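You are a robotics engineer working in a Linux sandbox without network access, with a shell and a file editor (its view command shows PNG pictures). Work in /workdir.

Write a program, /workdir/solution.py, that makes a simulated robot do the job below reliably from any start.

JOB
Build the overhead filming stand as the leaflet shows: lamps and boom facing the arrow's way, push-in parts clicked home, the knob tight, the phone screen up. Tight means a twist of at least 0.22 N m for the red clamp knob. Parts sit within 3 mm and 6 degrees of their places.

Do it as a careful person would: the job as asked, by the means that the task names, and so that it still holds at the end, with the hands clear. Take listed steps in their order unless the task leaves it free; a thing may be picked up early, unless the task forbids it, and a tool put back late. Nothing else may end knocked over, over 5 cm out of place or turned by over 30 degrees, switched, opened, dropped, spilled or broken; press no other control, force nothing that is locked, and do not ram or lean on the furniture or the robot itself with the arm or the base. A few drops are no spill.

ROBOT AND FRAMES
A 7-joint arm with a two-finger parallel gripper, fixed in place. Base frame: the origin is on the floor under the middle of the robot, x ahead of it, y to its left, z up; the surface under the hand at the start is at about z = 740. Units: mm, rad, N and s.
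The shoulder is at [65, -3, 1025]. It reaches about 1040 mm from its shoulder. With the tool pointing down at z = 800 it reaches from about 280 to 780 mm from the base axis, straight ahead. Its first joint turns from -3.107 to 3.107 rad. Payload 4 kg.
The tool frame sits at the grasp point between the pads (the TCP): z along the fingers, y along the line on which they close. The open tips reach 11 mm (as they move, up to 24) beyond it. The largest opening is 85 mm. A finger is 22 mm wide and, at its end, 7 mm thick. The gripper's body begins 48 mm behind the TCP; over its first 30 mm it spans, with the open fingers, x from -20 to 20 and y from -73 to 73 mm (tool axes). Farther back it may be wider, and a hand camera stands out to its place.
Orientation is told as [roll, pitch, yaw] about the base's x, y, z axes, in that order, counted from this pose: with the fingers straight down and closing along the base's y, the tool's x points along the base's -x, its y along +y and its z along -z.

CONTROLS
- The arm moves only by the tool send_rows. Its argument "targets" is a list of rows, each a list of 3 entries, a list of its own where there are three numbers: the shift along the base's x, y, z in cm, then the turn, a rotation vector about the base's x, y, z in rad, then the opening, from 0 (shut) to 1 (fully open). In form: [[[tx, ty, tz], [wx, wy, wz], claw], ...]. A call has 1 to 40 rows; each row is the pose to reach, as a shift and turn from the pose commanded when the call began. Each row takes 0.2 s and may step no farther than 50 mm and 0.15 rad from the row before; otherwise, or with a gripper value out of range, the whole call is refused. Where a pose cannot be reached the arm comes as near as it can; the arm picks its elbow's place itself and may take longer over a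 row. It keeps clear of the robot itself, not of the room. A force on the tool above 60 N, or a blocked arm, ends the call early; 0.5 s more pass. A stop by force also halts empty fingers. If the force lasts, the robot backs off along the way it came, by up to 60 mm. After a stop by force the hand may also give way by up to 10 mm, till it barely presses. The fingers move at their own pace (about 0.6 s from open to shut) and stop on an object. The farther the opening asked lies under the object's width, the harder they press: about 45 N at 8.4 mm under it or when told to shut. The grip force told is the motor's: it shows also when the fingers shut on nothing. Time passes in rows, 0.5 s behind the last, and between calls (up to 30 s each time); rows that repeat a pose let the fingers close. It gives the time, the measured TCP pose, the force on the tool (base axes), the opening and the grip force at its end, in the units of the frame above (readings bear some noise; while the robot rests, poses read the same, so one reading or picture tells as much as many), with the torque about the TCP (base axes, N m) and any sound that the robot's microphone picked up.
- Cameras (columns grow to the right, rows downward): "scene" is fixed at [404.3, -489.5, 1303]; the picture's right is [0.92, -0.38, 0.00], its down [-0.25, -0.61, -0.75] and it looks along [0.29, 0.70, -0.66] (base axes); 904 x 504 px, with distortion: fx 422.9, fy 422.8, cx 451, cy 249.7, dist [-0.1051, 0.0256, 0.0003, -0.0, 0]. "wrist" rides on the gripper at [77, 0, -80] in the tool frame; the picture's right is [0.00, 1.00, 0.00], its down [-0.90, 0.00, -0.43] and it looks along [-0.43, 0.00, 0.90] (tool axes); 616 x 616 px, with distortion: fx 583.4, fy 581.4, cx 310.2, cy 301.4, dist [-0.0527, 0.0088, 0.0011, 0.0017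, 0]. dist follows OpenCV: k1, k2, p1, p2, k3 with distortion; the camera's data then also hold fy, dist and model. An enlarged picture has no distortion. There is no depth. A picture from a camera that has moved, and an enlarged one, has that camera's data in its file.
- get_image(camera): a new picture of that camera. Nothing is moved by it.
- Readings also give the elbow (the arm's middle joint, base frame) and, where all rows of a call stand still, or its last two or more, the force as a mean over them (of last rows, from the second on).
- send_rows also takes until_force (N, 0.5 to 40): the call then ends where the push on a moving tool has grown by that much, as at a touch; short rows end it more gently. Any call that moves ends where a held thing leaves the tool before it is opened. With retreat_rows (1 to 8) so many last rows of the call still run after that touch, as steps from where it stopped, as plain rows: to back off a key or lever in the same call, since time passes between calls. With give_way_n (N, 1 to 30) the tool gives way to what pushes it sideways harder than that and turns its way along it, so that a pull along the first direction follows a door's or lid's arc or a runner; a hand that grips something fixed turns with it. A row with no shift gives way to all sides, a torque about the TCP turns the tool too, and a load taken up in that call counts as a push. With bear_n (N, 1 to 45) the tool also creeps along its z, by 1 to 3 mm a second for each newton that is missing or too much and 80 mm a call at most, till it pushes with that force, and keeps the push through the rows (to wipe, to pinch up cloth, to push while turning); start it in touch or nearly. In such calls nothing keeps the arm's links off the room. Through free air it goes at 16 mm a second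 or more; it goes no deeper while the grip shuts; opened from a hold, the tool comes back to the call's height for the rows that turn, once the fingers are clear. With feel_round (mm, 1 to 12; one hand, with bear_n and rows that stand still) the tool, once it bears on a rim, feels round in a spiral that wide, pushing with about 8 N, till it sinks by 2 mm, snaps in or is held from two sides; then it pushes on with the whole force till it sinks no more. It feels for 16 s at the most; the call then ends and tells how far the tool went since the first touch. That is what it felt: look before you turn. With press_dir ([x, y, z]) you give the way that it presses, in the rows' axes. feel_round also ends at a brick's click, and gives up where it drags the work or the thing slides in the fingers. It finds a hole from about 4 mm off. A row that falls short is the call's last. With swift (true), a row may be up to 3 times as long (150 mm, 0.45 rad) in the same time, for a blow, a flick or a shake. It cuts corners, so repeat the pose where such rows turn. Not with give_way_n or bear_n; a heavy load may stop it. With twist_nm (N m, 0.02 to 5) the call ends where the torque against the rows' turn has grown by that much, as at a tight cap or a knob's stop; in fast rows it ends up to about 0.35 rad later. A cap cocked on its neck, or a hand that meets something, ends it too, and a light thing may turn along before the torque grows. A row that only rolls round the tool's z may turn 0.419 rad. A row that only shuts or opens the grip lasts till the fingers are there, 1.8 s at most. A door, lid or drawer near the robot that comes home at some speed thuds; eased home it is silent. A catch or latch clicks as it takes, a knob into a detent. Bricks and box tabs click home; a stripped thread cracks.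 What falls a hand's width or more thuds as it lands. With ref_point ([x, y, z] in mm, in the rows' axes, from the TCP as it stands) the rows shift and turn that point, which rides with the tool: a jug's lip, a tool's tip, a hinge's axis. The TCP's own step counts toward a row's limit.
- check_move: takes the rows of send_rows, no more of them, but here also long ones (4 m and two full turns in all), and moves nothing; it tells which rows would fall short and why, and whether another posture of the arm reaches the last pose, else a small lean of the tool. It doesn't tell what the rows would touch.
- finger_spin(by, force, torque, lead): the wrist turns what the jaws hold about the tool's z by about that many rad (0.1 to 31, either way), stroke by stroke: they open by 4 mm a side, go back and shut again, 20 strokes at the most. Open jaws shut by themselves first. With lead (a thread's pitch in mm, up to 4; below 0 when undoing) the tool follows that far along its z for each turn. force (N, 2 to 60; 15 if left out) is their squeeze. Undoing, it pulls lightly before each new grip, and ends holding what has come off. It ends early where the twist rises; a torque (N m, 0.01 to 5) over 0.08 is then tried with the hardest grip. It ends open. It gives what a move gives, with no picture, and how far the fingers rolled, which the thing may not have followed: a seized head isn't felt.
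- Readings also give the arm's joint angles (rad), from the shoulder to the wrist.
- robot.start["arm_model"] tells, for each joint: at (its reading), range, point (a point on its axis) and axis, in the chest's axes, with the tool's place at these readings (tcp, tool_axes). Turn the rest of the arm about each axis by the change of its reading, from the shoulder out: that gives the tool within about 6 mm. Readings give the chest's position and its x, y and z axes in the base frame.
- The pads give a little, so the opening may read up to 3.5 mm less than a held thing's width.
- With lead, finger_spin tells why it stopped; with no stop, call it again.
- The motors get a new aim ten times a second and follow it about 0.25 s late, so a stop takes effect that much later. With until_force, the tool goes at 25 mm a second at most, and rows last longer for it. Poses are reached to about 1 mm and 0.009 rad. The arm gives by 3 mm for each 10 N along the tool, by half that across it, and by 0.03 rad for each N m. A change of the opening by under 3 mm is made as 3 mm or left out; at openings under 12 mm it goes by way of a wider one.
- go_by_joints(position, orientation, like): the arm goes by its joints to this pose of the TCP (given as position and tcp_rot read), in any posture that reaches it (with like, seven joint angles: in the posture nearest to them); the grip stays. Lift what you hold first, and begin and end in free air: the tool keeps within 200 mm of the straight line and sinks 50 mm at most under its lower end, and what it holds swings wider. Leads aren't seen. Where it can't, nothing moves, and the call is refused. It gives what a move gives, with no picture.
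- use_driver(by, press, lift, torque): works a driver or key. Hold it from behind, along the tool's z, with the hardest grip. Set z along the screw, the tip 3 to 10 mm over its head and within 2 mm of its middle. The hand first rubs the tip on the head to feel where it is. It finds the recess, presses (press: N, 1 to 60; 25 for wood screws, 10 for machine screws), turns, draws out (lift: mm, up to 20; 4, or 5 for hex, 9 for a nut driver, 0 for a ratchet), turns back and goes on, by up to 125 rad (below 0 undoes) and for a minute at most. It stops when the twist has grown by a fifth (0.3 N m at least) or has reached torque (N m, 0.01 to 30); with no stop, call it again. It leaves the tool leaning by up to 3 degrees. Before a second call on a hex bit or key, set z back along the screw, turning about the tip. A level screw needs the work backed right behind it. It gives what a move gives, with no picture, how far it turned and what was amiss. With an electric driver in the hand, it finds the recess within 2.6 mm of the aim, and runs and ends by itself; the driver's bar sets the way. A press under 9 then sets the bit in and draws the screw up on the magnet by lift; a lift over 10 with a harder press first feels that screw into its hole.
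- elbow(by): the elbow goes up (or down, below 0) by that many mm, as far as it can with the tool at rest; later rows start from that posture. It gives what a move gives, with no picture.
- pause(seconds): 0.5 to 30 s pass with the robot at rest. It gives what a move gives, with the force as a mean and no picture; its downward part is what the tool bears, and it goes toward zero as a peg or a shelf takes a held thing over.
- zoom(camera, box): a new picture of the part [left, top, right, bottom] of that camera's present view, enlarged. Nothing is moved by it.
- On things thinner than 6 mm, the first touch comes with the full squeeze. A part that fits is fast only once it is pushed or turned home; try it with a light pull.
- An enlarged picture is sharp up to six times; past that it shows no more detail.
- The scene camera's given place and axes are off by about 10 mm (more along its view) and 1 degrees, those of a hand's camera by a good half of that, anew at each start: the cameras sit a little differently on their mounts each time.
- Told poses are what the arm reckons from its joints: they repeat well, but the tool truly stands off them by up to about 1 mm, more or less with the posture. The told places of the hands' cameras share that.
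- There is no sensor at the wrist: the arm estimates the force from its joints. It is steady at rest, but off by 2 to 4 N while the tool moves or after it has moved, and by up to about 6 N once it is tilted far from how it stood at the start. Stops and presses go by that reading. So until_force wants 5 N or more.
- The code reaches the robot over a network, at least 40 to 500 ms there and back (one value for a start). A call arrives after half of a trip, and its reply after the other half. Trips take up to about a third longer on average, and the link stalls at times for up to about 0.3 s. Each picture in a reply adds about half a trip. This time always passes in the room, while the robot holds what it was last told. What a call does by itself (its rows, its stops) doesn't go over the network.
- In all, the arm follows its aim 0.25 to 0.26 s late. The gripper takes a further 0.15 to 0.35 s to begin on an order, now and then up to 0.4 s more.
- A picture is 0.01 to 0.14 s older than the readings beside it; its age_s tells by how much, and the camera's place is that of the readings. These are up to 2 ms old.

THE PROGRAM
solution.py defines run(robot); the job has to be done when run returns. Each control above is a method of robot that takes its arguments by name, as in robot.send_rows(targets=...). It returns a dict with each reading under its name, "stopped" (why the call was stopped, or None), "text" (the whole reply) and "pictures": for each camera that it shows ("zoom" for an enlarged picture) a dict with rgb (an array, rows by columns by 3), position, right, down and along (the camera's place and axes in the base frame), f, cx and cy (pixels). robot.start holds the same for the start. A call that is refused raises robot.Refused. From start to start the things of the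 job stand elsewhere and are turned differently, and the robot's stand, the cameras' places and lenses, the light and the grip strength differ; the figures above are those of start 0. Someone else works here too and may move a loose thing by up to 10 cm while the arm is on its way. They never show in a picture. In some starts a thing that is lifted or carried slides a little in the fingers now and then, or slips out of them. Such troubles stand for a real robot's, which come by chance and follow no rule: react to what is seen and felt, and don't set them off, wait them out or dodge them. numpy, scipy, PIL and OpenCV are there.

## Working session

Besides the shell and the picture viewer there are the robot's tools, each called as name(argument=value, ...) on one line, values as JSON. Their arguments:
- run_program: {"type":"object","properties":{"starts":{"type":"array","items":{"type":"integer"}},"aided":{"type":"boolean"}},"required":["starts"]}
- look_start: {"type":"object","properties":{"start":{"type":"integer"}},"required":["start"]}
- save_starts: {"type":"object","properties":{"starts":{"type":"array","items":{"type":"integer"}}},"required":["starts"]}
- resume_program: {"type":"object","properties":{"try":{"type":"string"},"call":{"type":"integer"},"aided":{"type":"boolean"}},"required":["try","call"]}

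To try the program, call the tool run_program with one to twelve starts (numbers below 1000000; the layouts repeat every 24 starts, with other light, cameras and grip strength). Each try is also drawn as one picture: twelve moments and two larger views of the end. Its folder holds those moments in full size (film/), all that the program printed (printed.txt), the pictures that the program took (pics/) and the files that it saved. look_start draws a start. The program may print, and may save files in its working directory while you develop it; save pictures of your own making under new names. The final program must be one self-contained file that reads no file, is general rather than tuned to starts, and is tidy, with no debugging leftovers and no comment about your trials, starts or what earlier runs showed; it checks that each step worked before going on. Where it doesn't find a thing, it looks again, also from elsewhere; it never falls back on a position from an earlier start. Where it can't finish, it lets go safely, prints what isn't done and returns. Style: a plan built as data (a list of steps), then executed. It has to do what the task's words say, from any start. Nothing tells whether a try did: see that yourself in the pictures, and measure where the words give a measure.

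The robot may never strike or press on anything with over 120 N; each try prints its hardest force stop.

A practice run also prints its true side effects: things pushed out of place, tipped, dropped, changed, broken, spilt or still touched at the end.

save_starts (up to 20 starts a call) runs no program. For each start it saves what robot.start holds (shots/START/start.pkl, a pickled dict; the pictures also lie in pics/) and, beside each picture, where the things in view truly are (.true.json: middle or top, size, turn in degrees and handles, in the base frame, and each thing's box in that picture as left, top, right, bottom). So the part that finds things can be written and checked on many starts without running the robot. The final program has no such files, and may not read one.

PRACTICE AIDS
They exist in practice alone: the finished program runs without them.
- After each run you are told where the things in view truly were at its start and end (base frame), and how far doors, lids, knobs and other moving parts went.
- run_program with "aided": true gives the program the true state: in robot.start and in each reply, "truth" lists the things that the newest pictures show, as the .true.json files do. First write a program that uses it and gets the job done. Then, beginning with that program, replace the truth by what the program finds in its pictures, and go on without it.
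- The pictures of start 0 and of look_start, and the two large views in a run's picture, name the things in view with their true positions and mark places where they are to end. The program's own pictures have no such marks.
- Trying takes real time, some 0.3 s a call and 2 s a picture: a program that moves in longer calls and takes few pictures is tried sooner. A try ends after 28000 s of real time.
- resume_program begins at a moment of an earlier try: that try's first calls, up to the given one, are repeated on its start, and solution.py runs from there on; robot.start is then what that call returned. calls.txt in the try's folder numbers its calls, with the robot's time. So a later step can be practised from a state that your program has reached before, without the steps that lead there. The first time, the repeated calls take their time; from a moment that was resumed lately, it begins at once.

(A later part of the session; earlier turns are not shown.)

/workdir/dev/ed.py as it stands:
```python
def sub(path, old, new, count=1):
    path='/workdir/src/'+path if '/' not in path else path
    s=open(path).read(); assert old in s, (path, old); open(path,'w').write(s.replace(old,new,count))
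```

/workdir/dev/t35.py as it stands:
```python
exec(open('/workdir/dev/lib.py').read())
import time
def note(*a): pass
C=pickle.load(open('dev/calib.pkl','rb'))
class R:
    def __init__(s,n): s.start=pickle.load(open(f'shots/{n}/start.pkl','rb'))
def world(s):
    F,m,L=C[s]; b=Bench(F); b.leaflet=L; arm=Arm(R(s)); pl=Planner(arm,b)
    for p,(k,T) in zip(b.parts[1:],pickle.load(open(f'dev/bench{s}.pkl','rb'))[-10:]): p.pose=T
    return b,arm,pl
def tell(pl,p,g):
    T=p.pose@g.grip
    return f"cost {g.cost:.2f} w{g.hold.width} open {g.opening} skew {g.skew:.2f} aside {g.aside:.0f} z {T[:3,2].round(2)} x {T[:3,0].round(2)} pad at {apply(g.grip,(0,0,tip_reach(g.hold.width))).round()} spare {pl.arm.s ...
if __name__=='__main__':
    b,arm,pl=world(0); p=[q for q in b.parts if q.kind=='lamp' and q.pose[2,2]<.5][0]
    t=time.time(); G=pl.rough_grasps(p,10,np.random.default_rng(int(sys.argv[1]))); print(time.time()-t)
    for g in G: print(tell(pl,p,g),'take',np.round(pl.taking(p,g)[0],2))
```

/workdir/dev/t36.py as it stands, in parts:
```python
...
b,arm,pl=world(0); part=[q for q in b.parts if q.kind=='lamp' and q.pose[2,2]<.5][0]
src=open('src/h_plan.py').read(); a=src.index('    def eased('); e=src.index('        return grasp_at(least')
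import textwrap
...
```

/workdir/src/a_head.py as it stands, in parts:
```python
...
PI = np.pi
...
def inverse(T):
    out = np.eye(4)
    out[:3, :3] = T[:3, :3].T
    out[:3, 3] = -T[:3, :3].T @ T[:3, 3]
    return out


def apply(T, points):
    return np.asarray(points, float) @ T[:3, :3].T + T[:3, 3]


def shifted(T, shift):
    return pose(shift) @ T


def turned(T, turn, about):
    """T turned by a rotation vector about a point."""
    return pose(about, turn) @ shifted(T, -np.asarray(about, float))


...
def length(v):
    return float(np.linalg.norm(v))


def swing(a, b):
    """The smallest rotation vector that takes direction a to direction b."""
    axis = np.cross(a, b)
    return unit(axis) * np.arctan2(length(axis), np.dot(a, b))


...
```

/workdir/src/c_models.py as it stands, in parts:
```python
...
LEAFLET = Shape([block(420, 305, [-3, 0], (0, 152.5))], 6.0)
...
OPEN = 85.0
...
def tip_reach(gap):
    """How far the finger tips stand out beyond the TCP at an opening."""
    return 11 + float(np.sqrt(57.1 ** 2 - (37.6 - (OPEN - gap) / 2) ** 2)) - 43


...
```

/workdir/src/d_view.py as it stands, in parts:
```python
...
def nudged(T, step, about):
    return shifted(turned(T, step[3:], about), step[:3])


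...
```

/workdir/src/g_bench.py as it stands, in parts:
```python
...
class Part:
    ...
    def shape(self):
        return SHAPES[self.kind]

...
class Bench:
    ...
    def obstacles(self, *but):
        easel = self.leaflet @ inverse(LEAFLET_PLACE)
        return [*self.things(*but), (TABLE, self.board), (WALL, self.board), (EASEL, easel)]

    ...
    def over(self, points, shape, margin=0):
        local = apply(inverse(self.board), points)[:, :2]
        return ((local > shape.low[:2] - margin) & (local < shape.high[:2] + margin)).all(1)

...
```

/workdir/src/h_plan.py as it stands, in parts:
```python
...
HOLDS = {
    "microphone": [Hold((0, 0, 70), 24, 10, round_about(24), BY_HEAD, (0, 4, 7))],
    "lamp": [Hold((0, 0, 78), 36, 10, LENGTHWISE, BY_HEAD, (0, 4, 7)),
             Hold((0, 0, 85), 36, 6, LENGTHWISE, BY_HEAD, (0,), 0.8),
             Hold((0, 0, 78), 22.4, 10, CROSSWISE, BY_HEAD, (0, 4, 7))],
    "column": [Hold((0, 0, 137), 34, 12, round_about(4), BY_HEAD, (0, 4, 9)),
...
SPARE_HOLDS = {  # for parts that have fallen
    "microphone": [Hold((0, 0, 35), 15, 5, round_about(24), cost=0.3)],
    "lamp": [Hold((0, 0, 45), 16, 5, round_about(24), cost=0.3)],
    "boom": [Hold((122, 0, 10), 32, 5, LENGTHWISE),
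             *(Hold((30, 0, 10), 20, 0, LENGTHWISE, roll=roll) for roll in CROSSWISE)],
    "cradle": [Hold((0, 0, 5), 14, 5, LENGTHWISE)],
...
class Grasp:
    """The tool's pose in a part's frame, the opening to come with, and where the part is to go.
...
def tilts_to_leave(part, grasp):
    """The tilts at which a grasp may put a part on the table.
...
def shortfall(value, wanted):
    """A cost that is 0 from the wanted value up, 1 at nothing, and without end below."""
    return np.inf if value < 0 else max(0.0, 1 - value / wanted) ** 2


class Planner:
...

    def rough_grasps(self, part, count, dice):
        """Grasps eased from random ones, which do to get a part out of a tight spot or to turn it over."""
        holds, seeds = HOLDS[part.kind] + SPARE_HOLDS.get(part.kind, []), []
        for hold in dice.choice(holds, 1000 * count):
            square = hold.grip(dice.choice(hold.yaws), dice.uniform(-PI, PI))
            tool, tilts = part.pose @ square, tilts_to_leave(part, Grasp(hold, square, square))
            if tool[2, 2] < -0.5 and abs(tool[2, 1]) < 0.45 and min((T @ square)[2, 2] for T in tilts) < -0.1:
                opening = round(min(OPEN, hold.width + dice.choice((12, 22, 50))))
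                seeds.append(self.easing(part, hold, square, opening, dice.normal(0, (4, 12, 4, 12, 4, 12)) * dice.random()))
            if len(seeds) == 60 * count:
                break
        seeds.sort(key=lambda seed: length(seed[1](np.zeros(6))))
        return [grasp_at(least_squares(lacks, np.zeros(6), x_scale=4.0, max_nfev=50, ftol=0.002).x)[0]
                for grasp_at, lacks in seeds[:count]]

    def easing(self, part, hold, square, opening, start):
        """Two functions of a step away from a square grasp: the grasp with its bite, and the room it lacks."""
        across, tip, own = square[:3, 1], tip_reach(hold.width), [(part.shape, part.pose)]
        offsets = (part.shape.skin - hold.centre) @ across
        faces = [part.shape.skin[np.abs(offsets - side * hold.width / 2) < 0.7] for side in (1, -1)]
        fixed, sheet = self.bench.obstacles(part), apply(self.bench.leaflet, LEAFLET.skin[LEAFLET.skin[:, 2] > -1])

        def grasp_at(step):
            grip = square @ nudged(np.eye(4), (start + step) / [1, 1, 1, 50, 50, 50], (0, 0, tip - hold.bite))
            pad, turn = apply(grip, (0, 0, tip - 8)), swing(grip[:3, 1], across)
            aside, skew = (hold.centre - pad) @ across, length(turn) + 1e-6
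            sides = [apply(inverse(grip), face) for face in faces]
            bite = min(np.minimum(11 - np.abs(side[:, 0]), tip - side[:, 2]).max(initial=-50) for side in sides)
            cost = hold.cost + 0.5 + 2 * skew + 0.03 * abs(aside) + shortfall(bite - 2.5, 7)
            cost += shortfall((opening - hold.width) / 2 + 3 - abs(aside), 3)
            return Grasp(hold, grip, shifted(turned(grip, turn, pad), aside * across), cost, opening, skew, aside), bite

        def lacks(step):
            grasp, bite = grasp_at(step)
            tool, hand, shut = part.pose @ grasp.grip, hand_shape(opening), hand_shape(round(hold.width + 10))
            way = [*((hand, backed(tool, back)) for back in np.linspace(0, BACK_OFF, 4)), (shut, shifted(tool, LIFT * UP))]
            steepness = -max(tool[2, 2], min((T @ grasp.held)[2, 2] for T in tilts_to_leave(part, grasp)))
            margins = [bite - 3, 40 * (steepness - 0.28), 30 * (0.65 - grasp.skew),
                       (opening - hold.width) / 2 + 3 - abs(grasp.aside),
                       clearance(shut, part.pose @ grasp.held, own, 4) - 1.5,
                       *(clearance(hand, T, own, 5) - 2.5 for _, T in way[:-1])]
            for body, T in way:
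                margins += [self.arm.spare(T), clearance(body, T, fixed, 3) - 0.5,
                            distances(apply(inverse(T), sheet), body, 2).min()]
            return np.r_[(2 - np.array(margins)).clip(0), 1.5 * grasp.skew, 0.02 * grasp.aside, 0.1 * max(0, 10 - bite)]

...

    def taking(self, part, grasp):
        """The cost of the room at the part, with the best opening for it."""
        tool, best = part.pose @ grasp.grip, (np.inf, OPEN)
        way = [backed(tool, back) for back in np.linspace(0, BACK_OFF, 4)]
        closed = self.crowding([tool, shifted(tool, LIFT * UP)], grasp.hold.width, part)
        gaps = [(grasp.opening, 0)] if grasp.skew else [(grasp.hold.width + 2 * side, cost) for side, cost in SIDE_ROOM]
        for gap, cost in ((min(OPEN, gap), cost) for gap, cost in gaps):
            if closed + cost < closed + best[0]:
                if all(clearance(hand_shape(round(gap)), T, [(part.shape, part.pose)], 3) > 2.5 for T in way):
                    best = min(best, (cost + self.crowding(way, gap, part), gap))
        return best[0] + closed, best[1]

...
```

```bash
cd /workdir; python3 - <<'E'
exec(open('dev/ed.py').read())
s=open('src/h_plan.py').read(); a=s.index('    def rough_grasps('); b=s.index('    def taking(')
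s=s[:a]+'''    def rough_grasps(self, part, count, dice):
        """Grasps eased from random ones, which do to get a part out of a tight spot or to turn it over."""
        holds, seeds = HOLDS[part.kind] + SPARE_HOLDS.get(part.kind, []), []
        for hold in dice.choice(holds, 1000 * count):
            square = hold.grip(dice.choice(hold.yaws), dice.uniform(-PI, PI))
            tool, tilts = part.pose @ square, tilts_to_leave(part, Grasp(hold, square, square))
            if tool[2, 2] < -0.5 and abs(tool[2, 1]) < 0.45 and min((T @ square)[2, 2] for T in tilts) < -0.1:
                step = dice.normal(0, (4, 4, 4, 16, 4, 8)) * dice.random()
                grasp_at, lacks = self.easing(part, hold, square)
                openings = sorted({round(min(OPEN, hold.width + more)) for more in (12, 26, 50)})
                seeds.append((length(lacks(step, openings[0])), step, openings, grasp_at, lacks))
            if len(seeds) == 60 * count:
                break
        for _, step, openings, grasp_at, lacks in sorted(seeds, key=lambda seed: seed[0])[:count]:
            for opening in openings:
                step = step + least_squares(lambda more: lacks(step + more, opening), np.zeros(6),
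                                            x_scale=4.0, max_nfev=50, ftol=0.002).x
                yield grasp_at(step, opening)[0]

    def easing(self, part, hold, square):
        """Two functions of a step away from a square grasp and an opening: the grasp with its bite, and the room it lacks."""
        across, tip, own = square[:3, 1], tip_reach(hold.width), [(part.shape, part.pose)]
        offsets = (part.shape.skin - hold.centre) @ across
        faces = [part.shape.skin[np.abs(offsets - side * hold.width / 2) < 0.7] for side in (1, -1)]
        fixed, sheet = self.bench.obstacles(part), apply(self.bench.leaflet, LEAFLET.skin[LEAFLET.skin[:, 2] > -1])

        def grasp_at(step, opening):
            grip = square @ nudged(np.eye(4), step / [1, 1, 1, 50, 50, 50], (0, 0, tip - hold.bite))
            pad, turn = apply(grip, (0, 0, tip - 8)), swing(grip[:3, 1], across)
            aside, skew = (hold.centre - pad) @ across, length(turn) + 1e-6
            sides = [apply(inverse(grip), face) for face in faces]
            bite = min(np.minimum(11 - np.abs(side[:, 0]), tip - side[:, 2]).max(initial=-50) for side in sides)
            cost = hold.cost + 0.5 + 2 * skew + 0.03 * abs(aside) + shortfall(bite - 2.5, 7)
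            cost += shortfall((opening - hold.width) / 2 + 3 - abs(aside), 3)
            return Grasp(hold, grip, shifted(turned(grip, turn, pad), aside * across), cost, opening, skew, aside), bite

        def lacks(step, opening):
            grasp, bite = grasp_at(step, opening)
'''+s[s.index('            tool, hand, shut = part.pose @ grasp.grip'):]
open('src/h_plan.py','w').write(s)
E
sed -i 's/G=pl.rough_grasps(p,10,np.random.default_rng(int(sys.argv\[1\])));/G=list(pl.rough_grasps(p,6,np.random.default_rng(int(sys.argv[1]))));/' dev/t35.py
export OMP_NUM_THREADS=1; (timeout 550 python3 dev/t35.py 1 > dev/o1.txt 2>&1 &) ; timeout 550 python3 dev/t35.py 2 > dev/o2.txt 2>&1; sleep 8; cat dev/o1.txt dev/o2.txt
```

```text
30.066948890686035
cost 2.91 w36 open 48 skew 0.35 aside 9 z [ 0.78 -0.35 -0.51] x [0.56 0.03 0.83] pad at [ 7.  6. 69.] spare -0 take inf
cost 1.97 w36 open 62 skew 0.33 aside 10 z [ 0.79 -0.34 -0.51] x [ 0.54 -0.02  0.84] pad at [ 8.  7. 67.] spare 1 take inf
cost 2.17 w36 open 85 skew 0.35 aside 12 z [ 0.79 -0.36 -0.5 ] x [ 0.52 -0.02  0.85] pad at [ 8.  9. 67.] spare -2 take inf
cost 1.90 w36 open 48 skew 0.35 aside 8 z [ 0.77 -0.36 -0.53] x [ 0.56 -0.03  0.83] pad at [ 4.  5. 74.] spare -0 take inf
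cost 2.03 w36 open 62 skew 0.34 aside 11 z [ 0.77 -0.35 -0.53] x [ 0.56 -0.03  0.83] pad at [ 7.  9. 75.] spare 1 take inf
cost 2.23 w36 open 85 skew 0.35 aside 14 z [ 0.77 -0.36 -0.52] x [ 0.55 -0.02  0.83] pad at [ 7. 11. 74.] spare -2 take inf
cost inf w16 open 28 skew 0.13 aside 7 z [ 0.84 -0.27 -0.47] x [0.53 0.23 0.81] pad at [ 7.  8. 34.] spare -0 take inf
cost inf w16 open 42 skew 0.10 aside 10 z [ 0.83 -0.25 -0.49] x [0.54 0.2  0.82] pad at [ 6. 11. 35.] spare 0 take inf
cost inf w16 open 66 skew 0.11 aside 17 z [ 0.82 -0.21 -0.53] x [0.56 0.11 0.82] pad at [ 3. 18. 34.] spare 2 take 3.56
cost 1.40 w16 open 28 skew 0.29 aside 1 z [ 0.81 -0.27 -0.52] x [-0.5   0.13 -0.86] pad at [-4. -3. 45.] spare 7 take inf
cost 1.40 w16 open 42 skew 0.29 aside 1 z [ 0.81 -0.27 -0.52] x [-0.5   0.13 -0.86] pad at [-4. -3. 45.] spare 7 take inf
cost 1.40 w16 open 66 skew 0.29 aside 1 z [ 0.81 -0.27 -0.52] x [-0.5   0.13 -0.86] pad at [-4. -3. 45.] spare 7 take inf
cost 2.80 w36 open 48 skew 0.36 aside 8 z [ 0.75 -0.36 -0.55] x [ 0.57 -0.04  0.82] pad at [ 3.  6. 79.] spare -0 take inf
cost 2.09 w36 open 62 skew 0.34 aside 12 z [ 0.76 -0.34 -0.55] x [ 0.58 -0.04  0.81] pad at [ 3.  9. 78.] spare 1 take inf
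cost 2.25 w36 open 85 skew 0.35 aside 13 z [ 0.76 -0.36 -0.54] x [ 0.57 -0.03  0.82] pad at [ 3. 11. 77.] spare -2 take inf
cost 2.23 w36 open 48 skew 0.41 aside -1 z [ 0.79 -0.4  -0.47] x [-0.55 -0.1  -0.83] pad at [-3. -2. 80.] spare 4 take inf
cost 2.22 w36 open 62 skew 0.41 aside -1 z [ 0.77 -0.4  -0.51] x [-0.58 -0.09 -0.81] pad at [-3. -2. 80.] spare -2 take inf
cost inf w36 open 85 skew 0.42 aside -24 z [ 0.72 -0.29 -0.63] x [-0.69 -0.29 -0.66] pad at [ 4. 22. 83.] spare 0 take inf
27.955978631973267
cost 2.70 w36 open 48 skew 0.35 aside 8 z [ 0.79 -0.35 -0.51] x [0.55 0.02 0.84] pad at [ 8.  6. 68.] spare -0 take inf
cost 2.16 w36 open 62 skew 0.34 aside 11 z [ 0.78 -0.35 -0.52] x [ 0.54 -0.02  0.84] pad at [ 9.  8. 70.] spare 1 take inf
cost 2.51 w36 open 85 skew 0.36 aside 12 z [ 0.79 -0.37 -0.5 ] x [ 0.53 -0.02  0.85] pad at [ 9.  9. 70.] spare -3 take inf
cost 3.54 w36 open 48 skew 0.36 aside 8 z [ 0.75 -0.36 -0.55] x [ 0.58 -0.04  0.82] pad at [ 2.  6. 80.] spare -0 take inf
cost 2.80 w36 open 62 skew 0.34 aside 12 z [ 0.76 -0.35 -0.55] x [ 0.57 -0.03  0.82] pad at [ 4.  9. 77.] spare 1 take inf
cost 3.01 w36 open 85 skew 0.35 aside 14 z [ 0.77 -0.36 -0.53] x [ 0.56 -0.03  0.83] pad at [ 4. 11. 76.] spare -2 take inf
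cost 1.13 w36 open 48 skew 0.27 aside 3 z [ 0.7  -0.26 -0.66] x [-0.7  -0.08 -0.71] pad at [-14.  -5.  61.] spare -3 take inf
cost 1.06 w36 open 62 skew 0.26 aside -1 z [ 0.73 -0.26 -0.63] x [-0.66 -0.05 -0.75] pad at [-13.  -1.  56.] spare -3 take inf
cost 0.92 w36 open 85 skew 0.20 aside -1 z [ 0.71 -0.2  -0.68] x [-0.7  -0.04 -0.72] pad at [-14.  -1.  54.] spare -0 take inf
cost inf w16 open 28 skew 0.19 aside 6 z [ 0.82 -0.27 -0.5 ] x [0.57 0.35 0.74] pad at [ 4.  6. 37.] spare -1 take inf
cost inf w16 open 42 skew 0.15 aside 9 z [ 0.82 -0.25 -0.51] x [0.57 0.32 0.76] pad at [ 5. 10. 36.] spare 0 take inf
cost inf w16 open 66 skew 0.10 aside 20 z [ 0.81 -0.19 -0.56] x [0.58 0.1  0.81] pad at [ 3. 21. 35.] spare 2 take 3.42
cost inf w16 open 28 skew 0.20 aside -13 z [ 0.79 -0.21 -0.57] x [-0.58  0.03 -0.81] pad at [15. 11. 34.] spare -2 take inf
cost inf w16 open 42 skew 0.18 aside -17 z [ 0.79 -0.19 -0.59] x [-0.59  0.04 -0.81] pad at [13. 16. 33.] spare -2 take inf
cost inf w16 open 66 skew 0.15 aside -27 z [ 0.78 -0.14 -0.61] x [-0.6   0.1  -0.79] pad at [11. 26. 33.] spare -0 take inf
cost 0.80 w36 open 48 skew 0.13 aside -1 z [ 0.62 -0.1  -0.78] x [-0.79 -0.08 -0.61] pad at [-11.   0.  70.] spare 3 take inf
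cost 0.83 w36 open 62 skew 0.12 aside -3 z [ 0.64 -0.11 -0.76] x [-0.77 -0.06 -0.64] pad at [-12.   2.  64.] spare 4 take inf
cost 0.85 w36 open 85 skew 0.13 aside -3 z [ 0.64 -0.12 -0.76] x [-0.77 -0.06 -0.64] pad at [-12.   2.  64.] spare 3 take inf
```

```bash
cd /workdir; ls; wc -l src/*; ls runs | tail -20
```

```text
dev
old
pics
runs
shots
solution.py
src
start0
   94 src/a_head.py
  157 src/b_solids.py
  151 src/c_models.py
  225 src/d_view.py
   44 src/e_search.py
  110 src/e_search2.py
  195 src/f_arm.py
  201 src/g_bench.py
  353 src/h_plan.py
  125 src/i_scout.py
  446 src/j_job.py
 2101 total
019_start3
020_start12
020_start13
020_start14
020_start15
020_start16
020_start17
020_start18
020_start19
020_start20
020_start21
020_start22
020_start23
023_start0
023_start14
023_start26
023_start36
024_start14
024_start26
024_start36
```

```bash
cd /workdir; cat src/h_plan.py
```

```text
# ---------------------------------------------------------------- choosing grasps and ways

def round_about(count, first=0.0):
    return tuple(first + 2 * PI * k / count for k in range(count))


@dataclass(frozen=True)
class Hold:
    """A way to take a part: the pads close on width mm at centre, with their tips bite mm beyond it.

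    The tool may stand at one of the yaws, lean about the line of closing by an angle
    between the tilts, and stay higher by one of the rises. With a roll it comes from the part's side.
    """
    centre: tuple
    width: float
    bite: float
    yaws: tuple
    tilts: tuple = (0, 0)
    rises: tuple = (0,)
    cost: float = 0.0
    roll: float = 0.0

    def grip(self, yaw, tilt):
        """The tool's pose in the part's frame."""
        return (pose(self.centre) @ spin(yaw) @ pose(turn=(self.roll, 0, 0)) @ pose(turn=(0, tilt, 0)) @ DOWN
                @ pose((0, 0, self.bite - tip_reach(self.width))))


LENGTHWISE, CROSSWISE = round_about(2), round_about(2, PI / 2)
BY_HEAD, BY_SHAFT = (0, 1.8), (1.0, 2.2)
HOLDS = {
    "microphone": [Hold((0, 0, 70), 24, 10, round_about(24), BY_HEAD, (0, 4, 7))],
    "lamp": [Hold((0, 0, 78), 36, 10, LENGTHWISE, BY_HEAD, (0, 4, 7)),
             Hold((0, 0, 85), 36, 6, LENGTHWISE, BY_HEAD, (0,), 0.8),
             Hold((0, 0, 78), 22.4, 10, CROSSWISE, BY_HEAD, (0, 4, 7))],
    "column": [Hold((0, 0, 137), 34, 12, round_about(4), BY_HEAD, (0, 4, 9)),
               Hold((0, 0, 105), 20, 9, round_about(4), BY_SHAFT, (0, 4), 0.3)],
    "boom": [Hold((x, 0, 10), 32, 7, LENGTHWISE, (0, 0.65), (0, 3), cost) for x, cost in ((0, 0), (28, 0.1), (55, 0.6))],
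    "knob": [Hold((0, 0, 8), 40.6, 4.5, round_about(12, PI / 12), (0, 0), (0, 2))],
    "weight": [Hold((0, 0, 7), 38, 4.5, round_about(24), (0, 0), (0, 2))],
    "cradle": [Hold((0, 0, 14.5), 40, 6, CROSSWISE, (0, 0), (0, 2.5)),
               *(Hold((0, y, 17.5), 67, 8, CROSSWISE, (0, 0), (0, 4), 0.7) for y in (48, -48))],
    "phone": [Hold((0, y, 4), 58, 6.5, CROSSWISE, (0, 0), (0, 2, 3.5), abs(y) / 40) for y in (0, 12, -12)],
}
SPARE_HOLDS = {  # for parts that have fallen
    "microphone": [Hold((0, 0, 35), 15, 5, round_about(24), cost=0.3)],
    "lamp": [Hold((0, 0, 45), 16, 5, round_about(24), cost=0.3)],
    "boom": [Hold((122, 0, 10), 32, 5, LENGTHWISE),
             *(Hold((30, 0, 10), 20, 0, LENGTHWISE, roll=roll) for roll in CROSSWISE)],
    "cradle": [Hold((0, 0, 5), 14, 5, LENGTHWISE)],
    "phone": [Hold((0, y, 4), 58, 3, CROSSWISE) for y in (45, -45)],
}
TALL = ("microphone", "lamp", "column")
TILTS = np.arange(-24, 25) * 0.09
SIDE_ROOM = ((10, 0.0), (6, 0.15), (3.5, 0.5))  # mm beside the part as the fingers come, and what so little costs
BACK_OFF, LIFT, HOVER = 65.0, 30.0, 40.0
PARKING = [(x, y, -BOARD_THICKNESS) for y in (-185, -235) for x in range(-360, 361, 40)]


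@dataclass
class Grasp:
    """The tool's pose in a part's frame, the opening to come with, and where the part is to go.

    The pads may stand off the hold's faces by the angle skew, and their middle aside mm off the part's;
    held is the tool's pose in the part's frame once the fingers have drawn the part square.
    """
    hold: Hold
    grip: np.ndarray
    held: np.ndarray
    cost: float = 0.0
    opening: float = OPEN
    skew: float = 0.0
    aside: float = 0.0
    seat: np.ndarray = None

    @property
    def widest(self):
        return self.hold.width * np.cos(self.skew) + 22 * np.sin(self.skew)


def tilts_to_leave(part, grasp):
    """The tilts at which a grasp may put a part on the table.

    A tall part is stood up only if it stood before. One that lies the wrong way up may be left
    on an edge, leaning so far that it settles the right way up.
    """
    axis, angles = grasp.held[:3, 1], [0]
    if part.kind in TALL:
        angles = [PI / 2, -PI / 2] + [0] * bool(part.pose[2, 2] > 0.99 and not grasp.skew)
    elif part.kind == "weight":
        angles = [0, PI]
    elif grasp.hold.roll:
        axis, angles = np.array([1, 0, 0]), [0.75, -0.75]
    elif part.pose[2, 2] < 0.5:
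        angles = [0, 1.17, -1.17]
    return [pose(turn=angle * axis) for angle in angles]


def backed(T, by):
    return T @ pose((0, 0, -by))


def shortfall(value, wanted):
    """A cost that is 0 from the wanted value up, 1 at nothing, and without end below."""
    return np.inf if value < 0 else max(0.0, 1 - value / wanted) ** 2


class Planner:
    """Finds tool poses that the arm reaches and that keep the hand clear."""

    def __init__(self, arm, bench):
        self.arm, self.bench = arm, bench

    def strain(self, poses):
        """The cost of being near the end of the arm's reach or of the wrist's turn."""
        spare = min(self.arm.spare(T) for T in poses)
        return shortfall(spare, 24) + 0.3 * shortfall(PI - abs(self.arm.roll(poses[0])), 0.3)

    def crowding(self, poses, gap, part):
        """The cost of the hand's nearness to things other than the part."""
        hand = hand_shape(round(gap))
        fixed = min(clearance(hand, T, self.bench.obstacles(part), 2) for T in poses)
        if fixed < 0.5:
            return np.inf
        return 2 * shortfall(min(clearance(hand, T, self.bench.delicate(part), 18) for T in poses) - 0.5, 17.5)

    def neat_grasps(self, part):
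        """Grasps that hold a part squarely, as fitting it asks."""
        rise = part.pose[2, :3]
        for hold in HOLDS[part.kind]:
            tilts = TILTS[(np.abs(TILTS) >= hold.tilts[0]) & (np.abs(TILTS) <= hold.tilts[1])]
            for yaw, tilt, up in itertools.product(hold.yaws, tilts, hold.rises):
                grip = hold.grip(yaw, tilt)
                grip = shifted(grip, up * (rise - (rise @ grip[:3, 1]) * grip[:3, 1]))
                cost = hold.cost + abs(tilt + 0.18 * (part.kind in TALL)) + 0.06 * up
                end_hidden = part.kind in TALL and 0.15 < tilt < 1.15
                yield Grasp(hold, grip, grip, cost + 0.7 * end_hidden)

    def rough_grasps(self, part, count, dice):
        """Grasps eased from random ones, which do to get a part out of a tight spot or to turn it over."""
        holds, seeds = HOLDS[part.kind] + SPARE_HOLDS.get(part.kind, []), []
        for hold in dice.choice(holds, 1000 * count):
            square = hold.grip(dice.choice(hold.yaws), dice.uniform(-PI, PI))
            tool, tilts = part.pose @ square, tilts_to_leave(part, Grasp(hold, square, square))
            if tool[2, 2] < -0.5 and abs(tool[2, 1]) < 0.45 and min((T @ square)[2, 2] for T in tilts) < -0.1:
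                step = dice.normal(0, (4, 4, 4, 16, 4, 8)) * dice.random()
                grasp_at, lacks = self.easing(part, hold, square)
                openings = sorted({round(min(OPEN, hold.width + more)) for more in (12, 26, 50)})
                seeds.append((length(lacks(step, openings[0])), step, openings, grasp_at, lacks))
            if len(seeds) == 60 * count:
                break
        for _, step, openings, grasp_at, lacks in sorted(seeds, key=lambda seed: seed[0])[:count]:
            for opening in openings:
                step = step + least_squares(lambda more: lacks(step + more, opening), np.zeros(6),
                                            x_scale=4.0, max_nfev=50, ftol=0.002).x
                yield grasp_at(step, opening)[0]

    def easing(self, part, hold, square):
        """Two functions of a step away from a square grasp and an opening: the grasp with its bite, and the room it lacks."""
        across, tip, own = square[:3, 1], tip_reach(hold.width), [(part.shape, part.pose)]
        offsets = (part.shape.skin - hold.centre) @ across
        faces = [part.shape.skin[np.abs(offsets - side * hold.width / 2) < 0.7] for side in (1, -1)]
        fixed, sheet = self.bench.obstacles(part), apply(self.bench.leaflet, LEAFLET.skin[LEAFLET.skin[:, 2] > -1])

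        def grasp_at(step, opening):
            grip = square @ nudged(np.eye(4), step / [1, 1, 1, 50, 50, 50], (0, 0, tip - hold.bite))
            pad, turn = apply(grip, (0, 0, tip - 8)), swing(grip[:3, 1], across)
            aside, skew = (hold.centre - pad) @ across, length(turn) + 1e-6
            sides = [apply(inverse(grip), face) for face in faces]
            bite = min(np.minimum(11 - np.abs(side[:, 0]), tip - side[:, 2]).max(initial=-50) for side in sides)
            cost = hold.cost + 0.5 + 2 * skew + 0.03 * abs(aside) + shortfall(bite - 2.5, 7)
            cost += shortfall((opening - hold.width) / 2 + 3 - abs(aside), 3)
            return Grasp(hold, grip, shifted(turned(grip, turn, pad), aside * across), cost, opening, skew, aside), bite

        def lacks(step, opening):
            grasp, bite = grasp_at(step, opening)
            tool, hand, shut = part.pose @ grasp.grip, hand_shape(opening), hand_shape(round(hold.width + 10))
            way = [*((hand, backed(tool, back)) for back in np.linspace(0, BACK_OFF, 4)), (shut, shifted(tool, LIFT * UP))]
            steepness = -max(tool[2, 2], min((T @ grasp.held)[2, 2] for T in tilts_to_leave(part, grasp)))
            margins = [bite - 3, 40 * (steepness - 0.28), 30 * (0.65 - grasp.skew),
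                       (opening - hold.width) / 2 + 3 - abs(grasp.aside),
                       clearance(shut, part.pose @ grasp.held, own, 4) - 1.5,
                       *(clearance(hand, T, own, 5) - 2.5 for _, T in way[:-1])]
            for body, T in way:
                margins += [self.arm.spare(T), clearance(body, T, fixed, 3) - 0.5,
                            distances(apply(inverse(T), sheet), body, 2).min()]
            return np.r_[(2 - np.array(margins)).clip(0), 1.5 * grasp.skew, 0.02 * grasp.aside, 0.1 * max(0, 10 - bite)]

        return grasp_at, lacks

    def taking(self, part, grasp):
        """The cost of the room at the part, with the best opening for it."""
        tool, best = part.pose @ grasp.grip, (np.inf, OPEN)
        way = [backed(tool, back) for back in np.linspace(0, BACK_OFF, 4)]
        closed = self.crowding([tool, shifted(tool, LIFT * UP)], grasp.hold.width, part)
        gaps = [(grasp.opening, 0)] if grasp.skew else [(grasp.hold.width + 2 * side, cost) for side, cost in SIDE_ROOM]
        for gap, cost in ((min(OPEN, gap), cost) for gap, cost in gaps):
            if closed + cost < closed + best[0]:
                if all(clearance(hand_shape(round(gap)), T, [(part.shape, part.pose)], 3) > 2.5 for T in way):
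                    best = min(best, (cost + self.crowding(way, gap, part), gap))
        return best[0] + closed, best[1]

    def placing(self, part, grasp, seats, depth, sink):
        """The cost of the best of the seats for a grasp, and that seat."""
        ways = [[shifted(seat @ grasp.held, up * UP) for up in (sink, depth + HOVER)] for seat in seats]
        ways = [[*way, backed(way[0], BACK_OFF)] for way in ways]
        strains = [self.strain(way) + 0.01 * length(turn_between(part.pose, seat)) + 0.6 * (1 - abs(seat[2, 2]))
                   + abs(seat[:2, 2] @ unit(seat[:2, 3])) for way, seat in zip(ways, seats)]
        best = np.inf, None
        for k in np.argsort(strains):
            if strains[k] < best[0]:
                cost = strains[k] + self.crowding(ways[k], grasp.hold.width + 10, part)
                cost += self.crowding(ways[k][:1], grasp.hold.width, part)
                best = (cost, seats[k]) if cost < best[0] else best
        return best

    def best(self, part, grasps, seats, depth=0.0, sink=0.0, most=np.inf):
        """The best of the grasps, if one costs under most; seats gives the places that a grasp may bring the part to."""
        grasps, best = [grasp for grasp in grasps if (part.pose @ grasp.grip)[2, 2] < -0.25], None
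        for grasp in grasps:
            tool = part.pose @ grasp.grip
            grasp.cost += 0.3 * (1 + tool[2, 2]) + self.strain([tool, backed(tool, BACK_OFF), shifted(tool, LIFT * UP)])
        for grasp in sorted(grasps, key=lambda grasp: grasp.cost):
            if grasp.cost >= most:
                break
            cost, grasp.opening = self.taking(part, grasp)
            grasp.cost += cost
            if grasp.cost < most:
                cost, grasp.seat = self.placing(part, grasp, seats(grasp), depth, sink)
                grasp.cost += cost
                best, most = (grasp, grasp.cost) if grasp.cost < most else (best, most)
        return best

    def grasp(self, part, seats, depth=0.0, sink=0.0, most=np.inf):
        """The best neat grasp that brings a part to one of the seats."""
        return self.best(part, self.neat_grasps(part), lambda grasp: seats, depth, sink, most)

    def parking(self, part, most=np.inf):
        """The best grasp that brings a part to an open spot."""
        spots, dice = self.open_spots(part), np.random.default_rng(int(self.arm.reading["t"]))
        tries = 4 if most == np.inf else int(most > 2)
        for grasps in (self.rough_grasps(part, 10, dice) if k else self.neat_grasps(part) for k in range(1 + tries)):
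            grasp = self.best(part, grasps, lambda grasp: self.rests(part, grasp, spots), most=most)
            if grasp:
                return grasp

    def open_spots(self, part):
        """The two most open spots on the table in front of the board."""
        taken = np.vstack([apply(T, other.corners) for other, T in self.bench.others(part)])[:, :2]

        def cost(spot):
            room = np.linalg.norm(taken - spot[:2], axis=1).min() - part.shape.radius
            return 9 * shortfall(room, 70) + abs(length(spot[:2]) - 480) / 200 + length(spot - part.middle) / 1000

        return sorted(apply(self.bench.board, PARKING), key=cost)[:2]

    def rests(self, part, grasp, spots):
        """The poses in which a grasp can leave a part at the spots, with room on the table for it to settle."""
        bench, seats = self.bench, []
        tilts = [T for T in tilts_to_leave(part, grasp) if (T @ grasp.held)[2, 2] < -0.25]
        for spot, tilt, yaw in itertools.product(spots, tilts, round_about(12, heading(bench.board[:3, 0]))):
            T = spin(yaw) @ tilt
            corners = apply(T, part.shape.corners)
            shift = spot - np.r_[apply(T, part.shape.middle)[:2], corners[:, 2].min()]
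            settled = spot - 2 * part.shape.radius * T[:3, 2] * (T[2, 2] > 0.1)
            if bench.over([settled], TABLE, -15)[0] and not bench.over(corners + shift, BOARD, 8).any():
                seats.append(shifted(T, shift))
        return seats

    def touch(self, point):
        """The pose in which the shut fingers touch a point from above."""
        poses = [leaning(point + tip_reach(0) * UP, (0, 0, 0), yaw) for yaw in round_about(12)]
        return min(poses, key=lambda T: self.strain([T]) + self.crowding([shifted(T, 3 * UP)], 0, None)
                   + 0.1 * length(turn_between(T, self.arm.aim)))

    def vantage(self, target, distance, aside, slant, but=None):
        """A pose with a free view of the target, as near as may be to the wanted bearing and slant."""
        changes = itertools.product(np.arange(-8, 9) * 0.25, np.arange(-8, 8) * 0.08, (0, 50))
        for turn, tip, farther in sorted(changes, key=lambda c: abs(c[0]) + 2.5 * abs(c[1]) + c[2] / 150):
            T = viewing(target, distance + farther, heading(target) + aside + turn, slant + tip)
            if self.arm.spare(T) > 10 and clearance(hand_shape(round(OPEN)), T, self.bench.obstacles(), 35) >= 35:
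                eye = apply(T, CAMERA[:3, 3])
                above = target + 25 * unit(eye - target)
                if not any(shape.hides(apply(inverse(U), eye), apply(inverse(U), [above]))[0]
                           for shape, U in self.bench.things(but) if but):
                    return T
        raise Trouble("no place to look from")

    def raised(self, T, height):
        """T at a height, drawn in or out as far as the arm's reach asks."""
        out = unit(T[:3, 3] * [1, 1, 0])
        poses = (shifted(T, max(0, height - T[2, 3]) * UP + by * out) for by in sorted(range(-300, 200, 15), key=abs))
        return next((U for U in poses if self.arm.spare(U) > min(8, self.arm.spare(T) - 1)), None)

    def room(self, poses):
        """The least room that the hand, and the part in it, have at the poses."""
        arm, obstacles = self.arm, self.bench.obstacles(self.arm.load)
        bodies = [(hand_shape(round(max(arm.gap, arm.opening))), np.eye(4))]
        bodies += [(arm.load.shape, inverse(arm.grip))] if arm.load else []
        least = 25.0
        for T, (shape, place) in itertools.product(poses, bodies):
            least = clearance(shape, T @ place, obstacles, least) if least > 0 else least
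        return least

    def reaches(self, poses):
        """Whether the poses are in reach, or no farther out of it than the arm already stands."""
        least = min(0, self.arm.spare(self.arm.aim)) - 3
        return all(self.arm.spare(T) > least for T in poses)

    def arch(self, start, goal):
        """The best way up, across and down, or None."""
        best = np.inf, None
        lowest = max(start[2, 3], goal[2, 3])
        for height in (0, *np.arange(lowest, max(lowest + 1, 1260), 40)):
            a, b = self.raised(start, height), self.raised(goal, height)
            if a is None or b is None or height / 2000 > best[0]:
                continue
            up, down = between(start, a, step=30), between(b, goal, step=30)
            across = between(a, b, self.arm.turns_to([start, *up, *between(a, b), *down]))
            poses = [*up, *across, *down] if height else across
            if self.reaches(poses):
                cost = max(height, lowest) / 2000 + 2 * shortfall(self.room(across), 25)
                cost += shortfall(self.room([*up, *down]), 12)
                best = (cost, poses) if cost < best[0] else best
        return best[1]

    def route(self, goal):
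        """Poses that take the hand to the goal.

        Into tight spots it moves along its own axis, and out of them the same way or else sideways.
        """
        start = self.arm.aim
        ways = [-start[:3, 2], *(spin(angle)[:3, 0] for angle in round_about(8, heading(-start[:3, 3])))]
        for way, (out, back) in itertools.product(ways, sorted(itertools.product((0, 80, 160), repeat=2), key=sum)):
            leaving = [shifted(start, by * way) for by in range(20, out + 1, 20)]
            coming = [backed(goal, by) for by in range(back - 20, -1, -20)]
            if (out or way is ways[0]) and self.room(leaving + coming) > 0 and self.reaches(leaving + coming):
                poses = self.arch(shifted(start, out * way), backed(goal, back))
                if poses:
                    return leaving + poses + coming
        raise Trouble("no free way")

    def head_for(self, goal):
        """Moves to a pose; tells whether the arm got there."""
        return any(self.arm.follow(self.route(goal)) for _ in range(3))

    def go(self, goal):
        if not self.head_for(goal):
            raise Trouble("the arm fell short of a pose")
```

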